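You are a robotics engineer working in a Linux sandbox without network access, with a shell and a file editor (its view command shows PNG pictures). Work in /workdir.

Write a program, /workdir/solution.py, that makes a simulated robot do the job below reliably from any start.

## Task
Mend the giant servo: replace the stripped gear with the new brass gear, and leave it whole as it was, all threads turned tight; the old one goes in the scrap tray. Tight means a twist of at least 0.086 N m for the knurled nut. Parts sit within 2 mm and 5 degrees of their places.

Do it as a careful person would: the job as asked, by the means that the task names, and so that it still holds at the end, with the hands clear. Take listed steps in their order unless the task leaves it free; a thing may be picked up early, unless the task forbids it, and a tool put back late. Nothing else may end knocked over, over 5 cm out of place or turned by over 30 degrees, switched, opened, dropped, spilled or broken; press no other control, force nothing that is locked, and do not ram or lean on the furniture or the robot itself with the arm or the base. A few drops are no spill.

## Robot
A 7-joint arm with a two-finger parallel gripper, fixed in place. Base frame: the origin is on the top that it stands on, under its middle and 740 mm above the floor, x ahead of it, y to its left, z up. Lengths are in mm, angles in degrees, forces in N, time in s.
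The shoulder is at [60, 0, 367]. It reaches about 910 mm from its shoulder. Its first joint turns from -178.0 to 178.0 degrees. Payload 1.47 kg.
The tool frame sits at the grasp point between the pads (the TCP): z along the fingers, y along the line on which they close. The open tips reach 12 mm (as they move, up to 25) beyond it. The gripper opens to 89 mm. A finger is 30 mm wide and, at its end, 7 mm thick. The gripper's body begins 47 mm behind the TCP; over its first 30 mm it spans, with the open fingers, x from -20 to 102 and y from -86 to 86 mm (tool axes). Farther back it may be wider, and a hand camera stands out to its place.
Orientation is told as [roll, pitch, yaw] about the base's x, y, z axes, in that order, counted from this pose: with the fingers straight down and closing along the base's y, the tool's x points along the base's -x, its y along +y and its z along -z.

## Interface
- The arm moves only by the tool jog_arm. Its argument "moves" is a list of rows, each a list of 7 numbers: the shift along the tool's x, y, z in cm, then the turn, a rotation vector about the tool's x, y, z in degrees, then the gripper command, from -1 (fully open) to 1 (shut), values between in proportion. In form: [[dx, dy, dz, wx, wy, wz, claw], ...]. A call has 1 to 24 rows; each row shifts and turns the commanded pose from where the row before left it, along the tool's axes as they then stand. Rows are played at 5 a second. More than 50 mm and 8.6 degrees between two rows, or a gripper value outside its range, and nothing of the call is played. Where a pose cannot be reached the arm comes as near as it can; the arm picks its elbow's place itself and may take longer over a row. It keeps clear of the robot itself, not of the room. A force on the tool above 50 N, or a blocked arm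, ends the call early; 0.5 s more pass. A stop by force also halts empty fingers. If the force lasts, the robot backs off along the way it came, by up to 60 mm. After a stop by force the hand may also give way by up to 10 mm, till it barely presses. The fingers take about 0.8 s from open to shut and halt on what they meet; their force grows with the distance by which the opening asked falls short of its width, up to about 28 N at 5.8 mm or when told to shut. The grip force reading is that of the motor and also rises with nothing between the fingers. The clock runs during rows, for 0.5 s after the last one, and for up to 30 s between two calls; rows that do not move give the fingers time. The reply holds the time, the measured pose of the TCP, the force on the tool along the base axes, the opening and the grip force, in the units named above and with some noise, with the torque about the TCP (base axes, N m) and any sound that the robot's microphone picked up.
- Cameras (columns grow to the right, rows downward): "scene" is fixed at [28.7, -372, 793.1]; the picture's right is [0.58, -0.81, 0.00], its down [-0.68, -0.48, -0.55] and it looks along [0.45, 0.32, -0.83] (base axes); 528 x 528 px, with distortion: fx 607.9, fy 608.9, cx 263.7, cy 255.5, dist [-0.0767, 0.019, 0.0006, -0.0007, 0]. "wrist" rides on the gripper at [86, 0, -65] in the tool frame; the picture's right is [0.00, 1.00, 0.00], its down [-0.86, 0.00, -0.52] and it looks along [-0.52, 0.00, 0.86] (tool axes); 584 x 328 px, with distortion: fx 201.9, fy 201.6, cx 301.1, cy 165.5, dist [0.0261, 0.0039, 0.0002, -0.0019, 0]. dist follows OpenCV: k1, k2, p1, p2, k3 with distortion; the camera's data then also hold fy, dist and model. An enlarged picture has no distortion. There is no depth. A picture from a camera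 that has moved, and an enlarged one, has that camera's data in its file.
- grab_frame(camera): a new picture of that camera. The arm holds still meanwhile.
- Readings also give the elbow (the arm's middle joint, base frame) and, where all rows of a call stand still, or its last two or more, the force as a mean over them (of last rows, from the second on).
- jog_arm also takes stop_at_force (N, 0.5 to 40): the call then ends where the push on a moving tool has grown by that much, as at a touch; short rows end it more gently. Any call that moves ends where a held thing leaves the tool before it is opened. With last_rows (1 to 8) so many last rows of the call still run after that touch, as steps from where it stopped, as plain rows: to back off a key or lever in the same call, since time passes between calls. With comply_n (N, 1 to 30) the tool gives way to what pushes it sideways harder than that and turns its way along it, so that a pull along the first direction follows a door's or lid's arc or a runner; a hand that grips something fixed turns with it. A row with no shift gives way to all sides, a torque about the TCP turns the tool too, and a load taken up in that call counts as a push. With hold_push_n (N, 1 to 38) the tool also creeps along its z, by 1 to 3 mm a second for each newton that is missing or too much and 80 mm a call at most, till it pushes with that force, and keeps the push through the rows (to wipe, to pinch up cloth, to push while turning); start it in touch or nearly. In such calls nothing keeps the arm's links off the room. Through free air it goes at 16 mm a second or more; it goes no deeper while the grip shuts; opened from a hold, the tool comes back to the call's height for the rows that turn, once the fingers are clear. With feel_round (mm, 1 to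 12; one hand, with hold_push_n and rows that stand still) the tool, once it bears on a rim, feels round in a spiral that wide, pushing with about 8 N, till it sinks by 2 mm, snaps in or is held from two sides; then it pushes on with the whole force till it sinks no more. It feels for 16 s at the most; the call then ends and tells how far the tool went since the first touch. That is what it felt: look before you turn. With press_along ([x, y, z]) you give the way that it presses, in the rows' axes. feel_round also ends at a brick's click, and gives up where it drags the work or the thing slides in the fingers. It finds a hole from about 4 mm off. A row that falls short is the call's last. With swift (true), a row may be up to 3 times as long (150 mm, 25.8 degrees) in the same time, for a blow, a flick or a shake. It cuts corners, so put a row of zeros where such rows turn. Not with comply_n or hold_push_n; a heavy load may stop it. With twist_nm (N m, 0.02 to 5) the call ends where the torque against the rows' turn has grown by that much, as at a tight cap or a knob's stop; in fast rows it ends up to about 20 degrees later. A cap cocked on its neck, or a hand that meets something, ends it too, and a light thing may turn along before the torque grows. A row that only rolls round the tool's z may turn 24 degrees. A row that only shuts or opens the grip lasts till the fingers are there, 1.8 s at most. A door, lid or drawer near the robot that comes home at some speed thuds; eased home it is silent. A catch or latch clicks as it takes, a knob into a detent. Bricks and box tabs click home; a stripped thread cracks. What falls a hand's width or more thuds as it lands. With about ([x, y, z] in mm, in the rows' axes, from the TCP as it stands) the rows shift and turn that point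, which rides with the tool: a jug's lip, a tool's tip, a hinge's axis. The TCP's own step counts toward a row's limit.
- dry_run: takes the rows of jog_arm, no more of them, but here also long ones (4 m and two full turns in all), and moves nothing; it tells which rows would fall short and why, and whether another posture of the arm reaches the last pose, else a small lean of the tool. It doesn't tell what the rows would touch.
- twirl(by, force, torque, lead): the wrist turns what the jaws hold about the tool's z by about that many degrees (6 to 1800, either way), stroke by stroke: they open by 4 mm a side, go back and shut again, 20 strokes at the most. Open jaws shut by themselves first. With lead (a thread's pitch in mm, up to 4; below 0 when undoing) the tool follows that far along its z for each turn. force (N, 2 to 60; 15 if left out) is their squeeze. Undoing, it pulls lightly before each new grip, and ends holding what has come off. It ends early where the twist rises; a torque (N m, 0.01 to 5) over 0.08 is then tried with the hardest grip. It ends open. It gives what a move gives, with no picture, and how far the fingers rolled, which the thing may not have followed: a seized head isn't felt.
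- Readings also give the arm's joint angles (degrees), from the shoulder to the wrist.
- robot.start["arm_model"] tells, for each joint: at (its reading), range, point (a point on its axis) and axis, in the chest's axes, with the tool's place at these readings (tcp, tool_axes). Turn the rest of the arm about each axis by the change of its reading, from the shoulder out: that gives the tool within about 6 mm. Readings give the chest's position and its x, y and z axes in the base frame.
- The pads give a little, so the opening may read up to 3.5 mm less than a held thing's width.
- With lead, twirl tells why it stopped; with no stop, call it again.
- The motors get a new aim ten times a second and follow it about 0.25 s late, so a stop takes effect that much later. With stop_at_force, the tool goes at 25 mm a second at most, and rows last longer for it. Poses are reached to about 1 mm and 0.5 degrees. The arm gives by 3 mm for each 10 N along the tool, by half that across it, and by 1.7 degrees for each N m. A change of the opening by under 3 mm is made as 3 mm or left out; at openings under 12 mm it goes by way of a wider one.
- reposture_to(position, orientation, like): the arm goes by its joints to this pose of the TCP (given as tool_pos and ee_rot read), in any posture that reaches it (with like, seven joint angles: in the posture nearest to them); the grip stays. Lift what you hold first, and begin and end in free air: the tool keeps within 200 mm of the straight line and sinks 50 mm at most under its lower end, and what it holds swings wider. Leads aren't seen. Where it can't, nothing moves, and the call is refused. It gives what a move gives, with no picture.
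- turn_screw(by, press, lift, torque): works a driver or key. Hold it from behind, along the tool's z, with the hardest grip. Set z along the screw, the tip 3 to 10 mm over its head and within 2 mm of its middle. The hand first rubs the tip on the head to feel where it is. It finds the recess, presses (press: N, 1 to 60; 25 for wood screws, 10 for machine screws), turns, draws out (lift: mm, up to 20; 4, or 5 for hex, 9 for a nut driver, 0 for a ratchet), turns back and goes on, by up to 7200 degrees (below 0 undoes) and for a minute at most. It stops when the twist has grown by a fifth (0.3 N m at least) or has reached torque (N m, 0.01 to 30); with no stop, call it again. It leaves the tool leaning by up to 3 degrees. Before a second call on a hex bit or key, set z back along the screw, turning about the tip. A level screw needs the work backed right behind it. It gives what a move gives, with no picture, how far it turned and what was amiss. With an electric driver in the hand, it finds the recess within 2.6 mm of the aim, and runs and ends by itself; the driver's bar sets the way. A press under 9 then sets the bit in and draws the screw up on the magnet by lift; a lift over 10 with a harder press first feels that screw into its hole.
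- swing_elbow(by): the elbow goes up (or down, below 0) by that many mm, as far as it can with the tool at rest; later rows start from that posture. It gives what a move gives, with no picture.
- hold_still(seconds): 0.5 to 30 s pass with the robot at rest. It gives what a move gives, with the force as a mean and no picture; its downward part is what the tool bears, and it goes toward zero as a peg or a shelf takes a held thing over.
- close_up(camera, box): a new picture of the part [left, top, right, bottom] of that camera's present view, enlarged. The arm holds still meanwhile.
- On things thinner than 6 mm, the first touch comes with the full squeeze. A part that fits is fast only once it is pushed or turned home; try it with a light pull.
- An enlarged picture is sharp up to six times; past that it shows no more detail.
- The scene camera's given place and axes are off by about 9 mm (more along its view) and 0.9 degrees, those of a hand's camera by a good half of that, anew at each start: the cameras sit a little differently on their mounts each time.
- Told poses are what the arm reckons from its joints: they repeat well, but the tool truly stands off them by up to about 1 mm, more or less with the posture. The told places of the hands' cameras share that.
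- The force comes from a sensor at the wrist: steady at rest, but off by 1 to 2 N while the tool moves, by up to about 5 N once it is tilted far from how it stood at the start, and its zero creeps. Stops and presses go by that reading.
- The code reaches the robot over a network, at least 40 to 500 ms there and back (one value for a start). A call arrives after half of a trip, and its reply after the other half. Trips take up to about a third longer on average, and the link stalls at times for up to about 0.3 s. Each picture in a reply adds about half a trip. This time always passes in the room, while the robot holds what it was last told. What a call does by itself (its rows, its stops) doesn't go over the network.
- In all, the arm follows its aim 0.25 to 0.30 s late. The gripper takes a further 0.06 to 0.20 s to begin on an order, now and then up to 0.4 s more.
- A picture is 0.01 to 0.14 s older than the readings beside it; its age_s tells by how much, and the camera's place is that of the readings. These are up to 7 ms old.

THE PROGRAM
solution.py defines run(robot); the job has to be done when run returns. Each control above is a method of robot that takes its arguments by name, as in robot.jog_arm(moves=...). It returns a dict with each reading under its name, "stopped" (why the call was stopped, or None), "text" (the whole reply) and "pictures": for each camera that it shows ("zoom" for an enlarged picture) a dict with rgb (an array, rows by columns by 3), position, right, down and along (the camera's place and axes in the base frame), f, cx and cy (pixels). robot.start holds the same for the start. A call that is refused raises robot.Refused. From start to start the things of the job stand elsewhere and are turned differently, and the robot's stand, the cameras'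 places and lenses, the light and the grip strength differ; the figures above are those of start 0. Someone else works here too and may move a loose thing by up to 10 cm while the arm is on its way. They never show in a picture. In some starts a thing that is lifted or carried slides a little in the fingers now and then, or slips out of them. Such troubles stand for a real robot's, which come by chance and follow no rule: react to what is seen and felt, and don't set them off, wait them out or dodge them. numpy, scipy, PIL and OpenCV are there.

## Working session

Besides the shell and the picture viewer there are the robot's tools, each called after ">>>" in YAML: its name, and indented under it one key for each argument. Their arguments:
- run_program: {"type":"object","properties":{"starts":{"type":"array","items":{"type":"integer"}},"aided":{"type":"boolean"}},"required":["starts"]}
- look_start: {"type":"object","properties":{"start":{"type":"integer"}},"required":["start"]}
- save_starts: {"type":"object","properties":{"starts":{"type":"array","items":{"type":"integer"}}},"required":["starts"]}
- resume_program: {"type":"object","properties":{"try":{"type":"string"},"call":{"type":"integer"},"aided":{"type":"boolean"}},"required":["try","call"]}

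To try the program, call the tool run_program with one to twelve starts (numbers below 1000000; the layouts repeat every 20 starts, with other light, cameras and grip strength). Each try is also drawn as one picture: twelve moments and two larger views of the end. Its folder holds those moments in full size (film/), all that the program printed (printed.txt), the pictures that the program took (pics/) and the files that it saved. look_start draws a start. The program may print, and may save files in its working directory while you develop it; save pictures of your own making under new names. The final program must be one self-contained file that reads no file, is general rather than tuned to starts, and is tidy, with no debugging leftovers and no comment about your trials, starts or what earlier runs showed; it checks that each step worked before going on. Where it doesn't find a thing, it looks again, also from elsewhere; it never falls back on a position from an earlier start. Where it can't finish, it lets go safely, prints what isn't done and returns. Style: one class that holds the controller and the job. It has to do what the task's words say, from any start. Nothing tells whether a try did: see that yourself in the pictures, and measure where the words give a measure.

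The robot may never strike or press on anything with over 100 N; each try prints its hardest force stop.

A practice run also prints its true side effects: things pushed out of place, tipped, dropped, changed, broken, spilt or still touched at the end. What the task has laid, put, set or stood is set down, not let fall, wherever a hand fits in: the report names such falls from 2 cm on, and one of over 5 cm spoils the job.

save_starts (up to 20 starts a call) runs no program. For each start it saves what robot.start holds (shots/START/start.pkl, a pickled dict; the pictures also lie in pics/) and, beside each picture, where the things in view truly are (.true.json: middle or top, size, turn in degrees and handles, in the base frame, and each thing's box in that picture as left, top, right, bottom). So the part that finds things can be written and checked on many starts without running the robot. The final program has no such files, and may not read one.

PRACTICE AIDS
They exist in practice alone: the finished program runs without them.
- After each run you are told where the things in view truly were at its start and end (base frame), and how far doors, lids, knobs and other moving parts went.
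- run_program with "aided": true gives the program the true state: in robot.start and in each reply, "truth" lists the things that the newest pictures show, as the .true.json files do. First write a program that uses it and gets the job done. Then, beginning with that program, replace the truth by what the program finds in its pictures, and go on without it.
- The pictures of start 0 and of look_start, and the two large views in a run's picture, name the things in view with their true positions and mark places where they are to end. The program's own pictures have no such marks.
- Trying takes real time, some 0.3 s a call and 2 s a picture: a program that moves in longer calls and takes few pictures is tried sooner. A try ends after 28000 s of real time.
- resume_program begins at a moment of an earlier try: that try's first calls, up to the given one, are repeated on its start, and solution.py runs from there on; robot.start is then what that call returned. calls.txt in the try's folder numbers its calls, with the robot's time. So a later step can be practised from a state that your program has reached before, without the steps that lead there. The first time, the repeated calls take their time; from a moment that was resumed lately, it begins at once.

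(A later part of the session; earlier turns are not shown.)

```bash
cd /workdir && sed -n 1,480p main.py
```

```text
"""Mend the giant servo: open it, swap the stripped gear for the brass one, and close it again.

Lengths are in mm and angles in degrees. A pose is a 4 x 4 matrix in the base frame. A part's
own frame lies in its underside, on its bore. The servo's frame lies on the table under the
threaded post, with x toward the motor gear.
"""
from types import SimpleNamespace as Record

import cv2
import numpy as np
from numpy.linalg import inv, norm
from scipy.optimize import least_squares, minimize
from scipy.spatial.transform import Rotation

CRUISE = 135.0      # tool height at which a held part clears the servo
HIGH = 300.0        # tool height at which the fingers clear all that stands on the table
JAW_TRAVEL = 89.0
FINGER_REACH = 25.0
STROKE = 150.0      # the wrist turns the nut between plus and minus this angle
PITCH = 0.7
TIGHT = 0.086       # N m
TRIES = 6
SURE = 0.45         # share of a part's edges that must be seen


# ---------------------------------------------------------------------------------- geometry

def frame(place=(0, 0, 0), turn=(0, 0, 0)):
    pose = np.eye(4)
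    pose[:3, :3] = Rotation.from_rotvec(np.array(turn, float), degrees=True).as_matrix()
    pose[:3, 3] = place
    return pose


def upright(x, y, z, yaw=0.0):
    return frame((x, y, z), (0, 0, yaw))


def hand_at(x, y, z, yaw):
    """The tool with its fingers straight down."""
    return upright(x, y, z, yaw) @ np.diag([-1.0, 1.0, -1.0, 1.0])


def raised(pose, by):
    return frame((0, 0, by)) @ pose


def apply(pose, points):
    return np.asarray(points) @ pose[:3, :3].T + pose[:3, 3]


def turn_of(pose):
    return Rotation.from_matrix(pose[:3, :3]).as_rotvec(degrees=True)


def yaw_of(pose):
    return np.degrees(np.arctan2(-pose[0, 1], pose[1, 1]))


def tilt_of(pose):
    return np.degrees(np.arccos(min(1.0, abs(pose[2, 2]))))


def wrap(angle, period=360.0):
    return (angle + period / 2) % period - period / 2


def polar(radius, angle):
    return np.stack([radius * np.cos(np.radians(angle)), radius * np.sin(np.radians(angle))], -1)


def grid(xs, ys, zs):
    return np.stack(np.meshgrid(xs, ys, zs), -1).reshape(-1, 3).astype(float)


def spread(reach, step):
    return np.arange(-np.ceil(reach / step), np.ceil(reach / step) + 1) * step


# ------------------------------------------------------------------------------------ shapes
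# A shape is a set of edge elements, each a pair of points close together on an edge.

def outline(corners, z, step):
    corners = np.vstack([corners, corners[:1]])
    run = np.concatenate([[0], np.cumsum(norm(np.diff(corners, axis=0), axis=1))])
    count = max(4, round(run[-1] / step))
    at = (np.arange(count)[:, None] + [0.45, 0.55]) * run[-1] / count
    return np.dstack([np.interp(at, run, corners[:, 0]), np.interp(at, run, corners[:, 1]), np.full_like(at, z)])


def ring(radius, z, step, centre=(0, 0)):
    return outline(polar(radius, np.arange(0, 360, 2)) + centre, z, step)


def oblong(back, front, side, z, step):
    return outline(np.array([[back, -side], [front, -side], [front, side], [back, side]]), z, step)


def teeth(count, radius, z, slope):
    """The flanks of a gear's teeth, one tooth on the x axis."""
    angles = (np.arange(count)[:, None, None] + np.outer([-1, 1], [0.26 + slope / 10, 0.26 - slope / 10]))
    flanks = polar(np.array([radius - 0.07, radius + 0.07]), angles * 360 / count).reshape(-1, 2, 2)
    return np.dstack([flanks, np.full(flanks.shape[:2], z)])


HORN_HOLES = polar(12.42, np.arange(0, 360, 30))
IDLER_EDGES = np.vstack([ring(1.62, 16, 0.6), teeth(11, 3.5, 16, 0.1), teeth(11, 3.9, 16, 0.1)])


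# period: the turn after which a part looks the same. width: its size between the jaws. grip: the tool's
# place in its frame. seat: its place in the servo's frame. entry: the height over the seat at which its bore
# begins to guide it. colour: its red and blue tint and its brightness against the table. grain: how
# coarsely it is searched for.
NUT = Record(name='knurled nut', edges=np.vstack([ring(7.6, 11, 0.8), ring(2.32, 11, 0.3)]),
             period=0, radius=8, height=11, width=15.3, grip=(0, 0, 27), seat=(0, 0, 82), entry=8,
             colour=(-0.1, 0.25, 0), grain=0.3)
HORN = Record(name='horn', edges=np.vstack([ring(15.87, 8, 1.5)] + [ring(0.77, 8, 0.8, at) for at in HORN_HOLES]),
              period=30, radius=16, height=8, width=31.9, grip=(0, 0, 26.5), seat=(0, 0, 74), entry=16,
              colour=(0.8, 0.2, 0), grain=0.3)
COVER = Record(name='gear cover',
               edges=np.vstack([oblong(-14.8, 47, 16, 25, 2.5), ring(8.85, 27, 3), ring(4.55, 27, 1)]),
               period=360, radius=36, height=27, width=33.0, grip=(16, 0, 29), seat=(0, 0, 46), entry=22,
               colour=(-0.1, 0.25, -1.0), grain=0.7)
OUTPUT = Record(name='output gear',
                edges=np.vstack([ring(2.2, 31, 0.5), ring(2.97, 31, 0.7), teeth(34, 12.13, 15.8, 0.1)]),
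                period=360 / 34, radius=13, height=31, width=24.1, grip=(0, 0, 27.5), seat=(0, 0, 49), entry=41,
                colour=(-0.1, 0.25, 0), grain=0.3)
STRIPPED = Record(name='stripped gear', edges=IDLER_EDGES,
                  period=360 / 11, radius=11, height=16, width=20.3, grip=(0, 0, 27), seat=(17.1, 0, 49), entry=19,
                  colour=(-0.07, 0.17, 0), grain=0.3)
BRASS = Record(**{**vars(STRIPPED), 'name': 'brass gear', 'colour': (0.05, -0.45, 0)})
PARTS = (NUT, HORN, COVER, OUTPUT, STRIPPED, BRASS)
HOUSING = Record(edges=np.vstack([oblong(-14.8, 47, 16, 71, 2), oblong(-48, 80, 37.5, 5.7, 4)]),
                 period=360, radius=50, height=72, grain=1.0)
PLATE_BOX = ((-48, -37.5, -9), (80, 37.5, 6))
SERVO_BOXES = (PLATE_BOX, ((-36, -17, -9), (68, 17, 73)), ((-11, -11, -9), (11, 11, 94)))
TRAY = Record(size=(110, 85), level=14, floor=4, low=(-1.2, -0.4), high=(-0.25, 0.3))
BOARD = Record(size=(170, 50), level=7, floor=8, low=(0.085, -0.2), high=(0.35, 0.1))
THREAD_START = 4.2  # the loose nut rests this far over its seat


# ------------------------------------------------------------------------------------ vision

def new_view(picture, correction):
    axes = Rotation.from_matrix(np.stack([picture['right'], picture['down'], picture['along']], 1))
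    told = frame(picture['position'], axes.as_rotvec(degrees=True))
    return Record(light=np.log(picture['rgb'].astype(np.float32) + 12), told=told, pose=told @ correction,
                  focal=np.array([picture['f'], picture.get('fy', picture['f'])]),
                  centre=np.array([picture['cx'], picture['cy']]), lens=picture.get('dist'), fields={})


def project(view, points):
    local = (np.asarray(points) - view.pose[:3, 3]) @ view.pose[:3, :3]
    flat = local[..., :2] / np.maximum(local[..., 2:], 1e-3)
    if view.lens is not None:
        k1, k2, p1, p2 = view.lens[:4]
        square = np.minimum((flat ** 2).sum(-1, keepdims=True), 4.0)
        flat = flat * (1 + k1 * square + k2 * square ** 2 + 2 * (flat @ [p2, p1])[..., None]) + square * [p2, p1]
    return flat * view.focal + view.centre


def on_level(view, pixels, z):
    """Where the rays through these pixels meet the height z."""
    flat = (np.asarray(pixels, float) - view.centre) / view.focal
    if view.lens is not None:
        flat = cv2.undistortPoints(flat.reshape(-1, 1, 2), np.eye(3), np.array(view.lens, float)).reshape(flat.shape)
    rays = np.concatenate([flat, np.ones_like(flat[..., :1])], -1) @ view.pose[:3, :3].T
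    return view.pose[:3, 3] + rays * (z - view.pose[2, 3]) / rays[..., 2:]


def scale_at(view, point):
    """Pixels to the mm."""
    return view.focal[0] / max(1.0, (point - view.pose[:3, 3]) @ view.pose[:3, 2])


def sample(image, pixels):
    rows = np.clip(pixels, -9, 9999).astype(np.float32).reshape(-1, pixels.shape[-2], 2)
    values = [cv2.remap(image, rows[k:k + 30000], None, cv2.INTER_LINEAR) for k in range(0, len(rows), 30000)]
    return np.concatenate(values).reshape(pixels.shape[:-1] + image.shape[2:])


def tint(light):
    """Red and blue against green, which shade leaves nearly alone."""
    return light[..., ::2] - light[..., 1:2]


def edge_field(view, blur):
    """Thin edges as vectors at twice their direction, so that dark on light counts like light on dark."""
    if 0 not in view.fields:
        smooth = cv2.GaussianBlur(view.light, (0, 0), 1.0)
        slope = cv2.Sobel(smooth, -1, 1, 0) + 1j * cv2.Sobel(smooth, -1, 0, 1)
        slope = np.take_along_axis(slope, abs(slope).argmax(2)[..., None], 2)[..., 0]
        noise = max(2.5 * np.median(abs(slope)), 0.05)
        thin = cv2.Canny((1000 * slope.real).astype(np.int16), (1000 * slope.imag).astype(np.int16),
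                         1000 * noise, 1500 * noise, L2gradient=True) > 0
        field = thin * np.minimum(1, abs(slope) / (3 * noise)) * np.exp(2j * np.angle(slope))
        view.fields[0] = np.dstack([field.real, field.imag]).astype(np.float32)
    if blur not in view.fields:
        view.fields[blur] = cv2.GaussianBlur(view.fields[0], (0, 0), blur) * np.float32(blur * np.sqrt(2 * np.pi))
    return view.fields[blur]


def match(view, edges, pose, blur, shifts=((0.0, 0.0, 0.0),)):
    """The share of the edges that a view shows, for each shift of the pose."""
    ends = apply(pose, edges)
    along = np.diff(project(view, ends), axis=1)[:, 0]
    twice = 2 * np.arctan2(along[:, 0], -along[:, 1])
    scores = []
    for batch in np.array_split(np.asarray(shifts), len(shifts) // 500 + 1):
        seen = sample(edge_field(view, blur), project(view, ends.mean(1) + batch[:, None]))
        scores.append(seen[..., 0] @ np.cos(twice) + seen[..., 1] @ np.sin(twice))
    return np.concatenate(scores) / len(edges)


def refine(view, shape, pose, free):
    """The best pose near this one, and its match.

    free: what may change; 0 and 1 shift it level, 2 along the line of sight, 3 to 5 turn it about its own axes.
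    """
    top = frame((0, 0, shape.height))
    sight = (pose @ top - view.pose)[:3, 3]
    steps = np.diag(np.repeat([0.25, 15 / shape.radius], 3))
    steps[2, :3] = sight / 100

    def moved(amounts):
        change = amounts @ steps[list(free)]
        return frame(change[:3]) @ pose @ top @ frame(turn=change[3:]) @ inv(top)

    amounts = np.zeros(len(free))
    for blur in (2.5, 1.3):
        simplex = amounts + np.eye(len(free) + 1, len(free), -1)
        best = minimize(lambda trial: trial @ trial / 2000 - match(view, shape.edges, moved(trial), blur)[0], amounts,
                        method='Nelder-Mead', options={'initial_simplex': simplex, 'xatol': 0.03, 'fatol': 0.001})
        amounts = best.x
    return moved(amounts), -best.fun


def locate(view, shape, guess, reach, lifts=(0.0,), swing=180.0):
    """Search a view for a shape: within reach of a guess, at these lifts and turned by up to swing."""
    scale = scale_at(view, apply(guess, (0, 0, shape.height)))
    blur = max(1.3, round(shape.grain * scale, 1))
    step = 1.4 * blur / scale
    shifts = grid(spread(reach, step), spread(reach, step), lifts)
    found = []
    for turn in spread(min(swing, shape.period / 2), np.degrees(1.3 * step / shape.radius)):
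        turned = guess @ upright(0, 0, 0, turn)
        scores = match(view, shape.edges, turned, blur, shifts)
        found.append((scores.max(), frame(shifts[scores.argmax()]) @ turned))
    found.sort(key=lambda entry: -entry[0])
    free = (0, 1, 5) if shape.period else (0, 1)
    return max((refine(view, shape, pose, free) for _, pose in found[:3]), key=lambda entry: entry[1])


def red_spots(view):
    """Red things of the horn's size, each with how much its surroundings look like a wooden top."""
    red, blue = np.moveaxis(tint(view.light), 2, 0)
    mask = cv2.morphologyEx(((red > 0.55) & (blue > -0.35)).astype(np.uint8), cv2.MORPH_CLOSE, np.ones((3, 3)))
    _, _, boxes, centres = cv2.connectedComponentsWithStats(mask)
    around = np.c_[polar(np.repeat([50, 70, 90], 36), np.arange(108) * 10), np.full(108, -40)]
    spots = []
    for box, centre in zip(boxes[1:], centres[1:]):
        place = on_level(view, centre, 80)
        if 18 < max(box[2:4]) / scale_at(view, place) < 60 and 200 < norm(place[:2]) < 850:
            spots.append((np.median(sample(red - blue, project(view, place + around))), place))
    return spots


def inside(pose, box, points, margin=0.0):
    local = apply(inv(pose), points)
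    return ((local > np.subtract(box[0], margin)) & (local < np.add(box[1], margin))).all(-1)


def disc(radius):
    return cv2.getStructuringElement(cv2.MORPH_ELLIPSE, (2 * int(radius) + 1,) * 2)


def hand_points(gap):
    """Points on the underside of the fingers and of the gripper's body, in the tool's frame."""
    fingers = np.vstack([grid(np.linspace(-17, 17, 5), np.outer([-1, 1], gap / 2 + np.linspace(0, 9 + 0.8 * up, 3)).ravel(),
                              [FINGER_REACH - up]) for up in (0, 12, 24, 40)])
    return fingers, grid(np.linspace(-28, 110, 11), np.linspace(-94, 94, 13), [-45])


# --------------------------------------------------------------------------------------- job

class ServoMender:
    """Drives the arm and the wrist camera through the repair."""

    def __init__(self, robot):
        self.robot = robot
        self.claw = -1.0
        self.sounds = ''
        self.bias = np.eye(4)   # takes the tool's readings to the frame in which the camera's place is told
        self.take(robot.start)
        self.correction = np.eye(4)
        self.camera = new_view(robot.start['pictures']['wrist'], self.correction)
        self.mount = inv(self.tool) @ self.camera.told
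        self.servo = None       # the servo's frame
        self.survey = []        # wide views from high up
        self.table = None       # the table's colour
        self.homes = {}         # where each part belongs
        self.blocked = []       # hand poses that could not be reached
        self.poses = {}         # where each part was last seen
        self.part = None        # the part in the fingers
        self.held = None        # its pose in the tool's frame
        self.overhead = None

    # ------------------------------------------------------------------------------- motion

    def take(self, reply):
        """Keep the readings of a reply."""
        self.reply = reply
        turn = Rotation.from_euler('xyz', reply['ee_rot'], degrees=True).as_rotvec(degrees=True)
        self.tool = self.bias @ frame(reply['tool_pos'], turn) @ hand_at(0, 0, 0, 0)
        self.sounds += str(reply.get('heard', ''))

    def jog(self, rows, **options):
        """Play rows of a shift (mm) and a turn; false if the arm stopped early."""
        moves = [[float(v) for v in (*np.divide(row[:3], 10), *row[3:], self.claw)] for row in rows]
        for first in range(0, len(moves), 24):
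            self.take(self.robot.jog_arm(moves=moves[first:first + 24], **options))
            if self.part and self.reply['finger_gap'] < self.part.width - 4:
                self.lose()
            if self.reply['stopped']:
                return False
        return True

    def lose(self):
        """The part has left the pads: note where, and get the fingers clear of it."""
        part, pose = self.part, self.tool @ self.held
        self.poses[part.name] = upright(*pose[:2, 3], 0, yaw_of(pose))
        self.let_go(part)
        self.rise_to(max(CRUISE, self.tool[2, 3]), 10)
        raise RuntimeError(f'the {part.name} slipped out of the fingers')

    def rest(self):
        self.take(self.robot.hold_still(seconds=0.5))

    def set_jaws(self, gap):
        self.claw = float(np.clip(1 - 2 * gap / JAW_TRAVEL, -1, 1))

    def grip(self, gap):
        self.set_jaws(gap)
        self.jog([np.zeros(6)])

    def wrist_angle(self):
        return self.reply['joint angles'][6]

    def move(self, goal, step=40.0, **options):
        """Go straight to a pose, rolling whichever way the wrist allows; false if stopped."""
        start, change = self.tool, inv(self.tool) @ goal
        swing = wrap(np.degrees(np.arctan2(goal[1, 3], goal[0, 3]) - np.arctan2(start[1, 3], start[0, 3])))
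        roll = yaw_of(change)
        if abs(self.wrist_angle() + swing + roll) > 180:
            roll -= 360 * np.sign(self.wrist_angle() + swing + roll)
        lean = turn_of(upright(0, 0, 0, -roll) @ change)
        count = int(max(norm(change[:3, 3]) / step, (abs(roll) + norm(lean)) / 8.4)) + 1
        way = [frame(share * change[:3, 3], (0, 0, share * roll)) @ frame(turn=share * lean)
               for share in np.linspace(0, 1, count + 1)]
        steps = [inv(before) @ after for before, after in zip(way, way[1:])]
        return self.jog([(*row[:3, 3], *turn_of(row)) for row in steps], **options)

    def rise_to(self, height, step=30.0, **options):
        return self.move(raised(self.tool, height - self.tool[2, 3]), step, **options)

    def travel(self, goal):
        """Go to a pose by way of a safe height."""
        level = max(CRUISE, goal[2, 3])
        if self.tool[2, 3] < CRUISE - 5:
            self.rise_to(CRUISE)
        self.move(raised(goal, level - goal[2, 3]))
        if goal[2, 3] < level:
            self.move(goal, 25)

    def roll(self, angle, step=23.0, **options):
        """Turn about the tool's own axis; false if stopped."""
        count = int(abs(angle) / step) + 1
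        return self.jog([(0, 0, 0, 0, 0, angle / count)] * count, **options)

    # ------------------------------------------------------------------------------ looking

    def wide(self):
        return new_view(self.robot.grab_frame(camera='wrist')['pictures']['wrist'], self.correction)

    def zoom(self, point, half):
        """An enlarged wrist view that shows at least half (mm) on all sides of a point."""
        self.camera.pose = self.tool @ self.mount @ self.correction
        size = np.array(self.camera.light.shape[1::-1], float)
        box = size * np.clip(half * scale_at(self.camera, point) / size[1], 1 / 12, 0.49)
        middle = np.clip(project(self.camera, point), box, size - box)
        reply = self.robot.close_up(camera='wrist', box=[float(v) for v in (*(middle - box), *(middle + box))])
        return new_view(reply['pictures']['zoom'], self.correction)

    def horn_guesses(self):
        """Places where the horn may be, the likeliest first; then more, from other viewpoints."""
        views = [new_view(self.robot.start['pictures'][name], np.eye(4)) for name in ('scene', 'wrist')]
        for azimuth in (0, 50, -50, -100, 100, None):
            spots = sorted((spot for view in views for spot in red_spots(view)), key=lambda spot: -spot[0])
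            yield from (place for _, place in spots[:3])
            if azimuth is not None:
                self.travel(hand_at(*polar(430, azimuth), HIGH + 80, azimuth + 180))
                views = [new_view(self.robot.grab_frame(camera='scene')['pictures']['scene'], np.eye(4)), self.wide()]

    def find_servo(self):
        """Find the horn, then the way that the servo's housing lies under it."""
        for x, y, _ in self.horn_guesses():
            facing = np.degrees(np.arctan2(y, x)) + 180
            self.travel(hand_at(x, y, HIGH, facing + np.clip(wrap(yaw_of(self.tool) - facing), -150, 150)))
            view = self.zoom(np.array([x, y, 82]), 40)
            horn, score = locate(view, HORN, upright(x, y, 74), 30, (-6, 0, 6))
            note('horn', horn, score)  # DEV
            if score < 0.4:
                continue
            horn, _ = refine(view, HORN, horn, (0, 1, 2, 5))
            self.calibrate([(view, horn, 0.6)])
            x, y = self.poses[HORN.name][:2, 3]
            self.servo, score = locate(self.zoom(np.array([x, y, 40]), 85), HOUSING, upright(x, y, 0), 3)
            note('housing', self.servo, score)  # DEV
            if score > 0.25:
                return view, horn
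        raise RuntimeError('the servo was not found')

    def calibrate(self, sightings):
        """Fit the camera's true mounting and the horn's place to sightings: (view, horn as seen, its doubt)."""
        holes = np.c_[HORN_HOLES, np.full(12, HORN.height)]
        pixels = [project(view, apply(horn, holes)) for view, horn, _ in sightings]

        def errors(values):
            model = apply(upright(*values[6:8], HORN.seat[2], values[8]), holes)
            terms = [values[:3] / 5, values[3:6] / 0.8]
            for (view, _, doubt), seen in zip(sightings, pixels):
                trial = Record(**{**vars(view), 'pose': view.told @ frame(values[:3], values[3:6])})
                off = (on_level(trial, seen, model[0, 2]) - model)[:, :2]
                terms += [off.mean(0) / doubt, (off - off.mean(0)).ravel() * 2 / doubt]
            return np.concatenate(terms)

        last = sightings[-1][1]
        values = least_squares(errors, [0] * 6 + [*last[:2, 3], yaw_of(last)]).x
        note('calib', values, norm(errors(values)))  # DEV
        self.correction = frame(values[:3], values[3:6])
        self.poses[HORN.name] = upright(*values[6:8], HORN.seat[2], values[8])

    def align(self, stations):
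        """Fit the camera's told mounting and the bias of the readings to pairs of tool and camera poses."""
        rows = np.vstack([np.c_[tool[:3, :3], np.eye(3, 2)] for tool, _ in stations])
        values = np.linalg.lstsq(rows, np.hstack([(told - tool)[:3, 3] for tool, told in stations]), rcond=None)[0]
        turns = Rotation.from_matrix([(inv(tool) @ told)[:3, :3] for tool, told in stations])
        self.mount = frame(values[:3], turns.mean().as_rotvec(degrees=True))
        self.bias = frame((*values[3:], 0))
        self.tool = self.bias @ self.tool
        note('align', values)  # DEV

    def work_yaw(self):
        """The hand's yaw at the servo: jaws across the housing, wrist near the middle of its range."""
        outward = self.servo[:2, 0] @ self.servo[:2, 3] > 0
        return yaw_of(self.servo) + 180 * outward

    def get_bearings(self):
        """Find the servo, survey the table round it and calibrate the camera on the horn's holes."""
        sightings, stations = [(*self.find_servo(), 0.6)], []
        for wrist in np.sign(self.wrist_angle()) * np.array([120, -120, 0]):
            self.roll(wrist - self.wrist_angle())
            self.survey.append(self.wide())
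        for height, roll, doubt in ((175, 0, 0.3), (118, 0, 0.15), (118, 100, 0.1), (118, -200, 0.1), (118, 100, 0.15)):
            horn = self.poses[HORN.name]
            if roll:
                self.roll(roll)
            else:
                self.move(hand_at(*horn[:2, 3], height, self.work_yaw()), 30)
            self.rest()
            reach = 18 if len(sightings) < 2 else 7
            view = self.zoom(apply(horn, (0, 0, 8)), 17 + reach)
            stations.append((self.tool, view.told))
            seen, score = locate(view, HORN, horn, reach, (-8, -4, 0, 4, 8), 4)
            note('sight', seen, score)  # DEV
            if score > SURE:
                sightings.append((view, refine(view, HORN, seen, range(6))[0], doubt))
                self.calibrate(sightings)
        if len(sightings) < 5:
            raise RuntimeError('the horn could not be measured')
```

```bash
cd /workdir && sed -n 480,960p main.py
```

```text
            raise RuntimeError('the horn could not be measured')
        self.align(stations)
        for view in self.survey:
            view.pose = view.told @ self.correction
        post = self.poses[HORN.name][:2, 3]
        self.servo = upright(*post, 0, yaw_of(self.servo))
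        self.move(hand_at(*post, 175, self.work_yaw()))
        self.servo, score = refine(self.zoom(apply(self.servo, (16, 0, 50)), 70), HOUSING, self.servo, (5,))
        note('servo', self.servo, score)  # DEV
        self.homes = {part.name: self.servo @ frame(part.seat) for part in PARTS}
        self.homes[HORN.name] = self.poses[HORN.name]
        self.poses = {part.name: self.homes[part.name] for part in PARTS if part is not BRASS}
        around = apply(self.servo, np.c_[polar(np.repeat([70, 95, 120], 36), np.arange(108) * 10), np.zeros(108)])
        colours = np.vstack([sample(view.light, project(view, around)) for view in self.survey])
        self.table = np.median(colours[colours[:, 1] > np.percentile(colours[:, 1], 40)], 0)
        spots = sorted((spot for view in self.survey for spot in self.spots(view, BRASS)), key=lambda spot: -spot[0])
        note('table', self.table, 'brass spots', *[np.array([s, *p]) for s, p in spots[:6]])  # DEV
        if spots:
            self.poses[BRASS.name] = upright(*spots[0][1], 0)

    # ---------------------------------------------------------------------------- the table

    def against_table(self, view):
        """Each pixel's red and blue tint and brightness, less the table's."""
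        light = cv2.GaussianBlur(view.light, (0, 0), 0.8) - self.table
        return np.dstack([tint(light), light[..., 1]]).astype(np.float32)

    def bare(self, view):
        """1 where a view shows the bare table."""
        if 'bare' not in view.fields:
            colour = self.against_table(view)
            mask = (abs(colour[..., :2]) < (0.08, 0.11)).all(2) & (colour[..., 2] > -1.0)
            mask = cv2.morphologyEx(mask.astype(np.float32), cv2.MORPH_CLOSE, disc(1))
            view.fields['bare'] = cv2.morphologyEx(mask, cv2.MORPH_OPEN, disc(2))
        return view.fields['bare']

    def unseen(self, views, points):
        """The share of each row of points behind which none of the views shows the table."""
        return 1 - np.max([sample(self.bare(view), project(view, points)) for view in views], 0).mean(-1)

    def top_view(self, view, image, z):
        """An image of a view laid out on the height z, 1.5 mm to the pixel, and each pixel's place."""
        steps = spread(450, 1.5)
        places = (self.servo[:3, 3] + grid(steps, steps, [z])).reshape(len(steps), len(steps), 3)
        return sample(image, project(view, places)), places

    def find_oblong(self, view, thing):
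        """The pose of the tray or the pin board, known by its colour and size; None if it is not in full view."""
        colour, places = self.top_view(view, self.against_table(view), thing.level)
        mask = ((colour[..., :2] > thing.low) & (colour[..., :2] < thing.high)).all(2) & (colour[..., 2] > -1.5)
        mask = cv2.morphologyEx(mask.astype(np.uint8), cv2.MORPH_OPEN, disc(2))
        for contour in cv2.findContours(mask, cv2.RETR_EXTERNAL, cv2.CHAIN_APPROX_SIMPLE)[0]:
            centre, size, yaw = cv2.minAreaRect(places[contour[:, 0, 1], contour[:, 0, 0], :2].astype(np.float32))
            if max(abs(np.sort(size)[::-1] - thing.size)) < 16:
                return upright(*centre, thing.floor, yaw + 90 * (size[0] < size[1]))
        return None

    def spots(self, view, part):
        """Patches of a part's colour and size in a wide view, as (likeness, place)."""
        colour, places = self.top_view(view, self.against_table(view), 0.7 * part.height)
        like = np.minimum(colour @ np.float32(part.colour) / norm(part.colour) ** 2, 1.2).astype(np.float32)
        like = cv2.morphologyEx(like, cv2.MORPH_TOPHAT, disc(part.width * 0.75))
        like = cv2.GaussianBlur(cv2.morphologyEx(like, cv2.MORPH_OPEN, disc(part.width / 7)), (0, 0), part.width / 8)
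        peaks = (like == cv2.dilate(like, disc(12))) & (like > 0.2)
        around = np.c_[polar(part.radius + 25, np.arange(0, 360, 15)), np.zeros(24)]
        others = [pose[:2, 3] for name, pose in self.poses.items() if name != part.name and pose[2, 3] < 20]
        found = []
        for place, likeness in zip(places[peaks], like[peaks]):
            if any(norm(place[:2] - other) < 14 for other in others) or inside(self.servo, SERVO_BOXES[1], place):
                continue
            if self.unseen(self.survey + [view], place + [0, 0, 100] + around) < 0.7:
                found.append((likeness * (1.4 - self.unseen([view], place + around)), place[:2]))
        return sorted(found, key=lambda spot: -spot[0])

    def crowding(self, part, places, yaw, views, pins=None):
        """How ill the hand fits, open for a part, at each of these places; 0 where all is known to be free."""
        fingers, body = (apply(hand_at(0, 0, 0, yaw), points) + places[:, None] for points in hand_points(part.width + 12))
        points = np.concatenate([fingers, body], 1)
        boxes = [(self.servo, box) for box in SERVO_BOXES]
        for other in PARTS:
            if other is not part and other.name in self.poses and self.poses[other.name][2, 3] < 20:
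                half = np.array([other.radius, other.width / 2, 0])
                boxes.append((self.poses[other.name] @ frame((*other.grip[:2], 0)), (-half, half + [0, 0, other.height])))
        if pins is not None:
            boxes += [(pins @ frame((x, 0, 0)), ((-4, -4, 0), (4, 4, 9))) for x in (-60, -20, 20, 60)]
        hits = sum(inside(pose, box, points, 1.0).sum(1) for pose, box in boxes)
        return np.sqrt(hits) + 2 * self.unseen(views, fingers) + 3 * self.unseen(self.survey + views, body)

    def look_over(self, x, y, ahead=0.0):
        """Bring the hand over a place, or ahead of it so that the camera is, with room for the gripper."""
        yaws = yaw_of(self.tool) + np.array([0, 45, -45, 90, -90, 135, -135, 180])
        hands = [hand_at(x, y, CRUISE, yaw) @ frame((-ahead, 0, 0)) for yaw in yaws]
        costs = [self.unseen(self.survey, apply(hand, hand_points(0)[1])) + 0.02 * k for k, hand in enumerate(hands)]
        self.travel(hands[np.argmin(costs)])

    # -------------------------------------------------------------------------------- parts

    def guesses(self, part):
        """Where a part was last seen; then what wide views from several places suggest."""
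        if part.name in self.poses:
            yield self.poses[part.name]
        last = self.poses.pop(part.name, self.servo)[:2, 3]
        tried = []
        for x, y, turn in ((*last, 0), (*self.servo[:2, 3], 90), (*self.servo[:2, 3], -90), (*self.servo[:2, 3], 180)):
            self.rise_to(HIGH)
            self.move(hand_at(x, y, HIGH, self.work_yaw() + turn) @ frame((-40, 0, 0)))
            spots = self.spots(self.wide(), part)
            spots.sort(key=lambda spot: -spot[0] / (1 + (norm(spot[1] - last) / 180) ** 2))
            note('spots', *[np.array([s, *p]) for s, p in spots[:6]])  # DEV
            for _, place in spots[:3]:
                if all(norm(place - other) > 10 for other in tried):
                    tried.append(place)
                    yield upright(*place, 0) @ frame(np.multiply(part.grip, [-1, -1, 0]))

    def on_servo(self, part, pose):
        return norm(pose[:2, 3] - self.homes[part.name][:2, 3]) < 5 and pose[2, 3] > part.seat[2] - 3

    def see_on_servo(self, part):
        """The pose of a part on its pin or post, seen from where the hand is; None if it is not there."""
        home = self.homes[part.name]
        view = self.zoom(apply(home, (*part.grip[:2], 0.7 * part.height)), part.radius + 7)
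        pose, score = locate(view, part, home, 0.6, np.arange(-1, 6, 0.4), min(3, part.period) if part is COVER else 180)
        note('on servo', part.name, pose, score, 'rel', inv(home) @ pose)  # DEV
        return pose if score > SURE else None

    def find(self, part):
        """The pose of a part, with the hand left over it."""
        for guess in self.guesses(part):
            middle = apply(guess, (*part.grip[:2], 0))
            if self.on_servo(part, guess):
                self.travel(hand_at(*middle[:2], max(CRUISE - 12, middle[2] + part.height + 35), self.work_yaw()))
                pose = self.see_on_servo(part)
                if pose is not None:
                    return pose
                continue
            self.look_over(*middle[:2])
            view = self.zoom(middle + [0, 0, part.height / 2], part.radius + 14)
            pose, score = locate(view, part, upright(*guess[:2, 3], 0, yaw_of(guess)), 36 if part is COVER else 13, (0, 7))
            note('find', part.name, pose, score)  # DEV
            if score > SURE:
                self.overhead = view
                return pose
        raise RuntimeError(f'the {part.name} was not found')

    def plan_grasp(self, part, pose):
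        """For a part on the table: its pose on what it stands on, and the hand's yaw with the most room."""
        view = self.wide()
        board, tray = self.find_oblong(view, BOARD), self.find_oblong(view, TRAY)
        level = 6 * inside(self.servo, PLATE_BOX, (*pose[:2, 3], 0))
        for stand, thing in ((board, BOARD), (tray, TRAY)):
            if stand is not None and (abs(apply(inv(stand), pose[:3, 3])[:2]) < np.divide(thing.size, 2)).all():
                level = thing.floor
        pose = upright(*on_level(self.overhead, project(self.overhead, apply(pose, (0, 0, part.height))),
                                 level + part.height)[:2], level, yaw_of(pose))
        outline_points = apply(pose, np.vstack([ring(part.width / 2 + 2, z, 3)[:, 0] for z in (0, part.height)]))
        cv2.fillConvexPoly(self.bare(view), cv2.convexHull(project(view, outline_points).astype(np.int32)), 1.0)
        matched = yaw_of(pose) + self.work_yaw() - yaw_of(self.homes[part.name])
        place = apply(pose, [part.grip])

        def cost(yaw):
            return (self.crowding(part, place, yaw, [view], board)[0] + abs(wrap(yaw - yaw_of(self.tool))) / 900
                    + abs(wrap(yaw - matched, part.period or 1)) / 300
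                    + sum(norm(at - place[0]) < 6 and abs(wrap(yaw - turn, 180)) < 25 for at, turn in self.blocked))

        yaw = min(matched + np.arange(0, 360, 180 if part is COVER else 6), key=cost)
        note('plan', pose, 'board', board, 'tray', tray, 'yaw', wrap(yaw), 'cost', cost(yaw))  # DEV
        return pose, yaw

    def pick(self, part):
        """Find a part, grip it and lift it."""
        note('=== pick', part.name)  # DEV
        self.set_jaws(part.width + 12)
        pose, yaw = self.find(part), self.work_yaw()
        fitted = self.on_servo(part, pose)
        if fitted:
            pose = upright(*self.homes[part.name][:2, 3], max(part.seat[2], pose[2, 3] - 1), yaw_of(pose))
        else:
            pose, yaw = self.plan_grasp(part, pose)
            self.poses[part.name] = pose
            x, y, _ = apply(pose, part.grip)
            self.travel(hand_at(x, y, pose[2, 3] + part.height + 38, yaw))
            view = self.zoom(np.array([x, y, pose[2, 3] + 0.7 * part.height]), part.radius + 7)
            pose, score = locate(view, part, pose, 4, swing=6)
            note('near', pose, score)  # DEV
            if score < SURE:
                raise RuntimeError(f'the {part.name} is not where it was seen')
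        self.poses[part.name] = pose
        if fitted and (part is OUTPUT or part is STRIPPED):
            self.homes[part.name] = upright(*self.homes[part.name][:3, 3], yaw_of(pose))
            self.homes[BRASS.name] = self.homes[STRIPPED.name]
        goal = hand_at(*apply(pose, part.grip), yaw)
        reached = self.move(raised(goal, 6), 5, stop_at_force=4) and self.move(goal, 3, stop_at_force=4)
        if reached:
            self.grip(0)
        if not reached or abs(self.reply['finger_gap'] - part.width) > 3:
            self.blocked.append((goal[:3, 3], yaw))
            self.let_go(part)
            raise RuntimeError(f'the {part.name} could not be gripped')
        if fitted and part is NUT:
            pose = raised(self.homes[NUT.name], self.unscrew(pose[2, 3] - part.seat[2]))
        self.part, self.held = part, inv(self.tool) @ pose
        self.held[1, 3] = 0
        self.rise_to(self.tool[2, 3] + (part.entry + 3 if fitted else 12), 6)
        self.rise_to(CRUISE)
        self.inspect(part)

    def inspect(self, part):
        """Measure how the part sits in the fingers."""
        view = self.zoom(apply(self.tool @ self.held, (*part.grip[:2], 0.7 * part.height)), part.radius + 8)
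        tool = view.told @ inv(self.mount)
        pose, score = locate(view, part, tool @ self.held, 7, swing=4 if part is COVER else 180)
        slid, better = refine(view, part, pose, range(6))
        note('in hand', part.name, 'was', self.held[:3, 3], 'now', (inv(tool) @ pose)[:3, 3], 'yaw', yaw_of(pose) - yaw_of(tool @ self.held), score, 'full', (inv(tool) @ slid)[:3, 3], turn_of(inv(tool) @ slid @ inv(inv(tool) @ pose)), better)  # DEV
        if better > score + 0.12:
            pose, score = slid, better
        if score > SURE:
            self.held = inv(tool) @ pose

    def set_down(self, part, hand, level):
        """Lower the held part until it stands on this level, and let go."""
        self.travel(hand)
        landing = self.tool[2, 3] + level - (self.tool @ self.held)[2, 3]
        if self.rise_to(landing + 6, 5, stop_at_force=4):
            self.rise_to(landing - 8, 1.6, stop_at_force=2.5)
        pose = self.tool @ self.held
        note('set down', pose)  # DEV
        self.poses[part.name] = upright(*pose[:2, 3], level, yaw_of(pose))
        self.let_go(part)
        self.rise_to(CRUISE)

    def let_go(self, part):
        self.part = None
        self.grip(part.width + 12)

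    def free_spot(self, part, views):
        """The best hand pose for laying a part down, as far as these views show, and what speaks against it."""
        places = apply(self.servo, grid(spread(180, 12) + 16, spread(180, 12), [part.grip[2]]))
        patch = np.c_[polar(np.repeat(np.linspace(0, part.radius + 22, 5), 24), np.arange(120) * 15), np.zeros(120)]
        ground = places[:, None] * [1, 1, 0]
        faults = 20 * self.unseen(views, ground + patch) + (abs(norm(places[:, :2], axis=1) - 470) > 175)
        for other in PARTS:
            if other is not part and other.name in self.poses and self.poses[other.name][2, 3] < 20:
                middle = apply(self.poses[other.name], other.grip)
                faults += norm((places - middle)[:, :2], axis=1) < part.radius + other.radius + 32
        liking = (norm((places - self.servo[:3, 3])[:, :2], axis=1) + norm((places - self.tool[:3, 3])[:, :2], axis=1)) / 800
        liking += self.unseen(self.survey, ground + patch * 70 / (part.radius + 22))
        options = []
        for turn in (0, 90, -90):
            yaw = self.work_yaw() + turn
            fault = faults + self.crowding(part, places, yaw, views)
            best = np.argmin(fault + liking)
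            options.append((fault[best] + liking[best] + abs(turn) / 400, fault[best], hand_at(*places[best, :2], CRUISE, yaw)))
        _, fault, hand = min(options, key=lambda option: option[0])
        note('spot', hand, fault)  # DEV
        return hand, fault

    def park(self, part):
        """Lay the held part on a free patch of the table, which is looked at first."""
        hand, _ = self.free_spot(part, self.survey)
        for _ in range(3):
            self.travel(hand @ frame((-40, 0, 0)))
            hand, fault = self.free_spot(part, [self.wide()])
            if fault < 0.5:
                break
        self.set_down(part, hand, 0)

    def find_tray(self):
        """The tray's pose, seen from right over it."""
        views = [self.wide()] + self.survey[::-1]
        for turn in (0, 90, -90, 180, None):
            for tray in (self.find_oblong(view, TRAY) for view in views):
                if tray is not None:
                    self.look_over(*tray[:2, 3], 40)
                    view = self.wide()
                    seen = self.find_oblong(view, TRAY)
                    note('tray', tray, seen)  # DEV
                    if seen is not None:
                        return seen, view
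                    break
            if turn is not None:
                self.rise_to(HIGH)
                self.move(hand_at(*self.servo[:2, 3], HIGH, self.work_yaw() + turn))
                views = [self.wide()]
        raise RuntimeError('the scrap tray was not found')

    def scrap(self, part):
        """Set the held part down in the tray and see that it lies there."""
        tray, view = self.find_tray()
        place = np.array([[*tray[:2, 3], TRAY.floor + part.grip[2]]])
        yaw = min(yaw_of(self.tool) + np.arange(0, 360, 15), key=lambda yaw: (
            self.crowding(part, place, yaw, [view])[0] + abs(wrap(yaw - yaw_of(self.tool))) / 900))
        self.set_down(part, hand_at(*tray[:2, 3], CRUISE, yaw), TRAY.floor)
        pose = self.find(part)
        tray, _ = self.find_tray()
        if (abs(apply(inv(tray), pose[:3, 3])[:2]) > np.divide(TRAY.size, 2)).any():
            raise RuntimeError(f'the {part.name} is not in the tray')

    # ------------------------------------------------------------------------------ fitting

    def fitting_pose(self, part):
        """The tool pose that puts the held part in its place, with the hand as near its usual yaw as may be."""
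        home = self.homes[part.name]
        spare = wrap(self.work_yaw() - yaw_of(home @ inv(self.held)))
        if part is HORN:
            spare = spare - np.clip(spare, -110, 110)
        turn = part.period * round(spare / part.period) if 0 < part.period < 360 else spare * (part.period == 0)
        return home @ upright(0, 0, THREAD_START * (part is NUT), turn) @ inv(self.held)

    def lower_onto(self, part):
        """Lower the held part onto its pin or post, feeling for it where it catches; true once it is down."""
        goal = self.fitting_pose(part)
        entry = part.entry - THREAD_START * (part is NUT)
        for lift in (5, 3, 2, 1.5, 1):
            if not self.move(raised(goal, entry + lift), 5, stop_at_force=4):
                break
            self.rest()
            if lift < 3 and norm((self.tool - goal)[:2, 3]) < 0.4:
                break
        note('aim', (self.tool - goal)[:3, 3], 'yaw', yaw_of(self.tool) - yaw_of(goal))  # DEV
        for attempt in range(4):
            self.rise_to(goal[2, 3] - 2, 1.8, stop_at_force=5 if attempt else 3)
            left = self.tool[2, 3] - goal[2, 3]
            note('down', (self.tool - goal)[:3, 3])  # DEV
            if left < (3.6 if part is COVER else 1.2):
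                return True
            if left > entry + 3:
                break
            self.jog([np.zeros(6)] * 8, hold_push_n=5, feel_round=2 + attempt)
        return False

    def fit(self, part):
        """Put the held part in its place on the servo, and see that it sits there."""
        for _ in range(3):
            self.travel(raised(self.fitting_pose(part), 108 - part.seat[2] - THREAD_START * (part is NUT)))
            self.inspect(part)
            if self.lower_onto(part):
                break
            self.rise_to(self.tool[2, 3] + 20, 6)
        else:
            self.park(part)
            raise RuntimeError(f'the {part.name} did not go on')
        self.part, self.poses[part.name] = None, self.homes[part.name]
        if part is NUT:
            self.tighten()
        self.let_go(part)
        self.rise_to(max(CRUISE - 12, part.seat[2] + part.height + 35))
        pose = self.see_on_servo(part)
        if part is COVER and pose is not None and pose[2, 3] < part.seat[2] + 4.5:
            self.press_cover()
        elif pose is None or pose[2, 3] > part.seat[2] + 2.5:
            raise RuntimeError(f'the {part.name} is not seated')

    def press_cover(self):
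        """Press the cover with the shut fingertips until it snaps home."""
        self.set_jaws(0)
        for along, force in ((24, 22), (30, 30), (24, 36)):
            if 'snap' in self.sounds:
                return
            above = hand_at(*apply(self.servo, (along, 0, 72 + FINGER_REACH + 6)), self.work_yaw())
            self.move(raised(above, 22))
            self.move(above, 5, stop_at_force=4)
            self.rise_to(above[2, 3] - 18, 1.2, stop_at_force=force)
            self.rise_to(CRUISE - 12)
        if 'snap' not in self.sounds:
            raise RuntimeError('the gear cover did not snap home')

    # ------------------------------------------------------------------------------ the nut

    def regrip(self, wrist, lift):
        """Take the nut anew, with the wrist at this angle, where it stands so far over its seat."""
        self.grip(NUT.width + 9)
        self.roll(wrist - self.wrist_angle())
        self.move(hand_at(*self.servo[:2, 3], NUT.seat[2] + NUT.grip[2] + lift, yaw_of(self.tool)))
        self.grip(0)

    def comes_free(self):
        """Whether a light pull lifts the nut; if not, the hand goes back down."""
        height = self.tool[2, 3]
        if self.rise_to(height + 6, 1.2, stop_at_force=4):
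            return True
        self.rise_to(height)
        return False

    def unscrew(self, lift):
        """Undo the gripped nut, which stands so far over its seat, and draw it off; gives its new lift."""
        for _ in range(14):
            height = self.tool[2, 3]
            if lift > THREAD_START - 0.8 and self.comes_free():
                return THREAD_START + self.tool[2, 3] - height
            if self.wrist_angle() < -60:
                self.regrip(STROKE, lift)
            turn = self.wrist_angle() + STROKE
            self.roll(-turn)
            lift = min(THREAD_START, lift + PITCH * turn / 360)
        self.let_go(NUT)
        raise RuntimeError('the nut did not come off')

    def tighten(self):
        """Screw the gripped nut down, then wring it until the jaws slip, and measure the twist."""
        lift = THREAD_START
        for _ in range(14):
            turn = STROKE - self.wrist_angle()
            if not self.roll(turn, 20, twist_nm=0.07):
                self.regrip(-70, lift)
                idle, twists = self.reply['wrist_torque'][2], []
                for _ in range(14):
                    self.roll(9, 5)
                    twists.append(self.reply['wrist_torque'][2] - max(0, idle))
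                note('twists', np.array(twists), idle)  # DEV
                if sorted(twists)[-2] > 1.25 * TIGHT:
                    return
            else:
                lift = max(0, lift - PITCH * turn / 360)
            self.regrip(-STROKE, lift)
        self.let_go(NUT)
        raise RuntimeError('the nut did not come tight')

    # ------------------------------------------------------------------------------ the job

    def shift(self, part, deliver):
        """Pick a part up and deliver it, beginning anew whenever a check fails."""
        for _ in range(TRIES):
            self.sounds = ''
            try:
                if self.part is None:
                    self.pick(part)
                return deliver(part)
            except RuntimeError as setback:
                note('SETBACK', setback)  # DEV
                print(f'{setback}; trying again')
        raise RuntimeError(f'the {part.name} could not be brought to its place')

    def mend(self):
        self.get_bearings()
        for part in (NUT, HORN, COVER, OUTPUT):
            self.shift(part, self.park)
        self.shift(STRIPPED, self.scrap)
        for part in (BRASS, OUTPUT, COVER, HORN, NUT):
            self.shift(part, self.fit)
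        self.rise_to(CRUISE + 60)
```

```bash
cd /workdir; cat e5.py; cat lg.sh; cat logs.py; cat tools.py; cat ov.py; cat mont.py; cat t18.py; ls runs | tail -30; du -sh runs; df -h . | tail -1
```

```text
def bare_mender(robot):
    spy = Spy(robot)
    m = ServoMender.__new__(ServoMender); m.robot = spy; m.claw = 0.0; m.sounds = ''; m.bias = np.eye(4); m.part = None
    m.rest(); m.claw = 1 - 2 * m.reply['finger_gap'] / 89
    return m

def run(robot):
    m = bare_mender(robot)
    m.servo = upright(48.1, -613.5, 0, -89.5)
    m.set_jaws(19)
    above = hand_at(*apply(m.servo, (16, 0, 72 + FINGER_REACH + 6)), m.work_yaw())
    m.move(raised(above, 22))
    m.move(above, 5, stop_at_force=4)
    m.rise_to(above[2, 3] - 12, 1.5, stop_at_force=3)
    for f in (12, 20, 28, 36):
        m.jog([np.zeros(6)] * 8, hold_push_n=f, comply_n=2)
        if 'snap' in m.sounds: break
    print(m.reply['text'])
    m.rise_to(125, 3)
# lg.sh run_start [grep -v pattern]
grep -v 'T leaflet\|T small\|T pin\|T motor' runs/$1/log.txt | sed -e 's/\([0-9]\)00 /\1 /g' -e 's/stopped in row/row/' -e 's/the force on the tool changed by as much as was asked.*/FORCE/' -e "s/'stop_at_force'/saf/" | cut -c1-${2:-230}
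# parse a run's log: every close_up with its file, the note after it, tool pose, truth and final calibration
import re,glob,numpy as np,builtins
builtins.note=lambda *a:None
import main
from tools import load
def parse(run):
    files={'close_up':sorted(glob.glob(f'runs/{run}/pics/*zoom.png')),'grab_frame':[f for f in sorted(glob.glob(f'runs/{run}/pics/*wrist.png'))]}
    out=[];truth={};n=0;fix=None;tool=None;cur=None;servo=None
    for l in open(f'runs/{run}/log.txt'):
        m=re.match(r'\s+T (.*?) \[(.*?)\] (\S+) (\S+)',l)
        if m: truth[m[1]]=([float(v) for v in m[2].split(',')],float(m[3]),float(m[4])); continue
        m=re.match(r'\s+#(\d+) close_up',l)
        if m:
            cur=dict(file=files['close_up'][n] if n<len(files['close_up']) else None,call=int(m[1]),notes=[],tool=tool,truth=dict(truth),run=run); n+=1; out.append(cur); continue
        m=re.match(r'\s+#(\d+) \S+ jog \d+ (\{.*?\})? ?\[(.*?)\] \[(.*?)\]',l)
        if m: tool=[float(v) for v in (m[3]+','+m[4]).split(',')]
        if l.startswith('    #'): cur=None; continue
        if l.startswith('calib'): fix=[float(v) for v in re.search(r'\[(.*?)\]',l)[1].split(',')]
        if l.startswith('servo '): servo=[float(v) for v in re.findall(r'-?\d+\.\d+',l)[:4]]
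        if cur is not None: cur['notes'].append(l.strip()); cur['truth']=dict(truth)
    for o in out: o['fix']=fix; o['servo']=servo
    return out
def view(o):
    return main.new_view(load(o['file']),main.frame(o['fix'][:3],o['fix'][3:6]))
import json,cv2,numpy as np,glob
def load(f):
    f=f[:-4] if f.endswith('.png') else f
    p=json.load(open(f+'.json'))
    for k in ('position','right','down','along','dist'):
        if k in p: p[k]=np.array(p[k],float)
    p['rgb']=cv2.imread(f+'.png')[:,:,::-1].copy(); p['file']=f
    return p
from logs import *
from main import *
def draw(v,edges,pose,k=2,img=None,col=(0,255,255),crop=None):
    if img is None:
        img=np.clip(np.exp(v.light)-12,0,255).astype(np.uint8)[:,:,::-1]
        img=cv2.resize(img,None,fx=k,fy=k,interpolation=cv2.INTER_CUBIC)
    for p in project(v,apply(pose,edges.mean(1))):
        cv2.circle(img,tuple(int(round(x*16)) for x in ((p+0.5)*k-0.5)),14,col,-1,cv2.LINE_AA,4)
    return img
def crop(img,f=0.62):
    h,w=img.shape[:2]; a=int(w*(1-f)/2); return img[:,a:w-a]
if __name__=='__main__':
    L={o['file'][-12:-9]:o for o in parse('019_start5')}
    ims=[]
    for key,part in (('189',BRASS),('160',STRIPPED),('216',OUTPUT),('199',BRASS),('153',STRIPPED),('135',OUTPUT)):
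        o=L[key]; v=view(o); n=o['notes'][0]; num=[float(x) for x in re.findall(r'-?\d+\.\d+',n)]
        if n.startswith('in hand'):
            tool=hand_at(*o['tool'][:3],o['tool'][5]); g=upright(*apply(tool,num[3:6]),o['truth'][part.name][1])
        else: g=upright(*num[:4])
        p,s=locate(v,part,g,1.5); print(key,s,p[:3,3],v.light.shape)
        ims.append(crop(draw(v,part.edges,p)))
    cv2.imwrite('my/ov.png',np.vstack([np.hstack(ims[:3]),np.hstack(ims[3:])]))
import cv2,numpy as np,sys
def mont(files,out,cols=3,w=None):
    ims=[cv2.imread(f) if isinstance(f,str) else f for f in files]
    if w: ims=[cv2.resize(i,(w,int(i.shape[0]*w/i.shape[1])),interpolation=cv2.INTER_AREA if w<i.shape[1] else cv2.INTER_CUBIC) for i in ims]
    H=max(i.shape[0] for i in ims);W=max(i.shape[1] for i in ims)
    o=np.zeros((H*((len(ims)+cols-1)//cols),W*cols,3),np.uint8)
    for k,i in enumerate(ims):
        i=i.copy()
        if isinstance(files[k],str): cv2.putText(i,files[k].split('/')[-1][:-4],(3,14),0,0.45,(255,0,255),1)
        o[k//cols*H:k//cols*H+i.shape[0],k%cols*W:k%cols*W+i.shape[1]]=i
    cv2.imwrite(out,o)
if __name__=='__main__':
    mont(sys.argv[4:],sys.argv[1],int(sys.argv[2]),int(sys.argv[3]) or None)
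from ov import *
V=[]
for s in (1,2,5,6,8,9,11,13,14,18,19):
    L=parse(f'022_start{s}')
    for key in ('servo ','housing'):
        o=[o for o in L if o['notes'] and o['notes'][0].startswith(key)][0]
        v=view(o); p=o['servo']; yaw=[x for x in L if 'gear cover' in x['truth']][0]['truth']['gear cover'][1]
        V.append((v,upright(p[0],p[1],0,yaw),key))
v,g,_=V[2]
# pixel guesses from the picture (2x, cropped by 170, lower-left tile)
for z in (30,33,36,39):
    for name,px in (('tab',[(351,762-656),(477,762-656),(477,812-656)]),('screws',[(378,783-656),(447,783-656)])):
        px=(np.array(px)+[170,0])/2
        print(z,name,np.round(apply(inv(g),on_level(v,px,z))[:,:2],1).tolist())
def shape(q):
    x0,x1,hy,z,sx,sy,sr,sz=q
    return np.vstack([oblong(x0,x1,hy,z,1)]+[ring(sr,sz,0.8,(sx,k*sy)) for k in (-1,1)])
for z in np.arange(26,44,1.5):
    px=(np.array([(351,762-656),(477,812-656),(378,783-656),(447,783-656)])+[170,0])/2
    a=apply(inv(g),on_level(v,px,z))
    q=[a[1,0],a[0,0],abs(a[0,1]-a[1,1])/2,z,a[2,0],abs(a[2,1]-a[3,1])/2,2.6,z+0.5]
    print(z,np.round(q,1),[round(float(np.mean([match(v_,shape(q),g_,2.0)[0] for v_,g_,k in V if k==key])),3) for key in ('servo ','housing')])
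W=[]
import json
for s in (1,2,5,6,8,9,11,13,14,18,19):
    L=parse(f'022_start{s}'); o=L[0]; p=o['servo']; yaw=[x for x in L if 'gear cover' in x['truth']][0]['truth']['gear cover'][1]
    for f in sorted(glob.glob(f'runs/022_start{s}/pics/*wrist.png'))[4:]:
        w=new_view(load(f),frame(o['fix'][:3],o['fix'][3:6])); g_=upright(p[0],p[1],0,yaw)
        t=apply(g_,(54,0,40)); px=project(w,t)
        if 30<px[0]<550 and 10<px[1]<200 and 50<norm((w.pose[:3,3]-t)[:2])<170 and w.pose[2,3]<220 and (w.pose[:3,3]-t)@g_[:3,0]>0: W.append((w,g_))
print(len(W))
for z in np.arange(29,38,1.):
    px=(np.array([(351,762-656),(477,812-656),(378,783-656),(447,783-656)])+[170,0])/2
    a=apply(inv(g),on_level(v,px,z))
    q=[a[1,0],a[0,0],abs(a[0,1]-a[1,1])/2,z,a[2,0],abs(a[2,1]-a[3,1])/2,2.6,z+0.5]
    print(z,np.round(q,1),round(float(np.mean([match(w,shape(q),g_,1.0)[0] for w,g_ in W])),3))
from scipy.optimize import minimize
A=[(v_,g_,2.0) for v_,g_,k in V if k=='servo ']+[(w,g_,1.0) for w,g_ in W]
r=minimize(lambda q:-np.mean([match(w,shape(q),g_,b)[0] for w,g_,b in A]),[47.6,57.4,13.1,33.5,53.3,7.2,2.6,34],method='Powell',options=dict(xtol=0.02,ftol=1e-3))
print(np.round(r.x,2),r.fun)
019_start3
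019_start4
019_start5
020_start0
020_start10
020_start11
020_start13
020_start14
020_start17
020_start18
020_start3
020_start6
020_start7
020_start8
020_start9
021_start0
022_start1
022_start11
022_start13
022_start14
022_start18
022_start19
022_start2
022_start4
022_start5
022_start6
022_start8
022_start9
023_start4
024_start13
627M	runs
/dev/vda        252G  2.1G   80G   3% /
```

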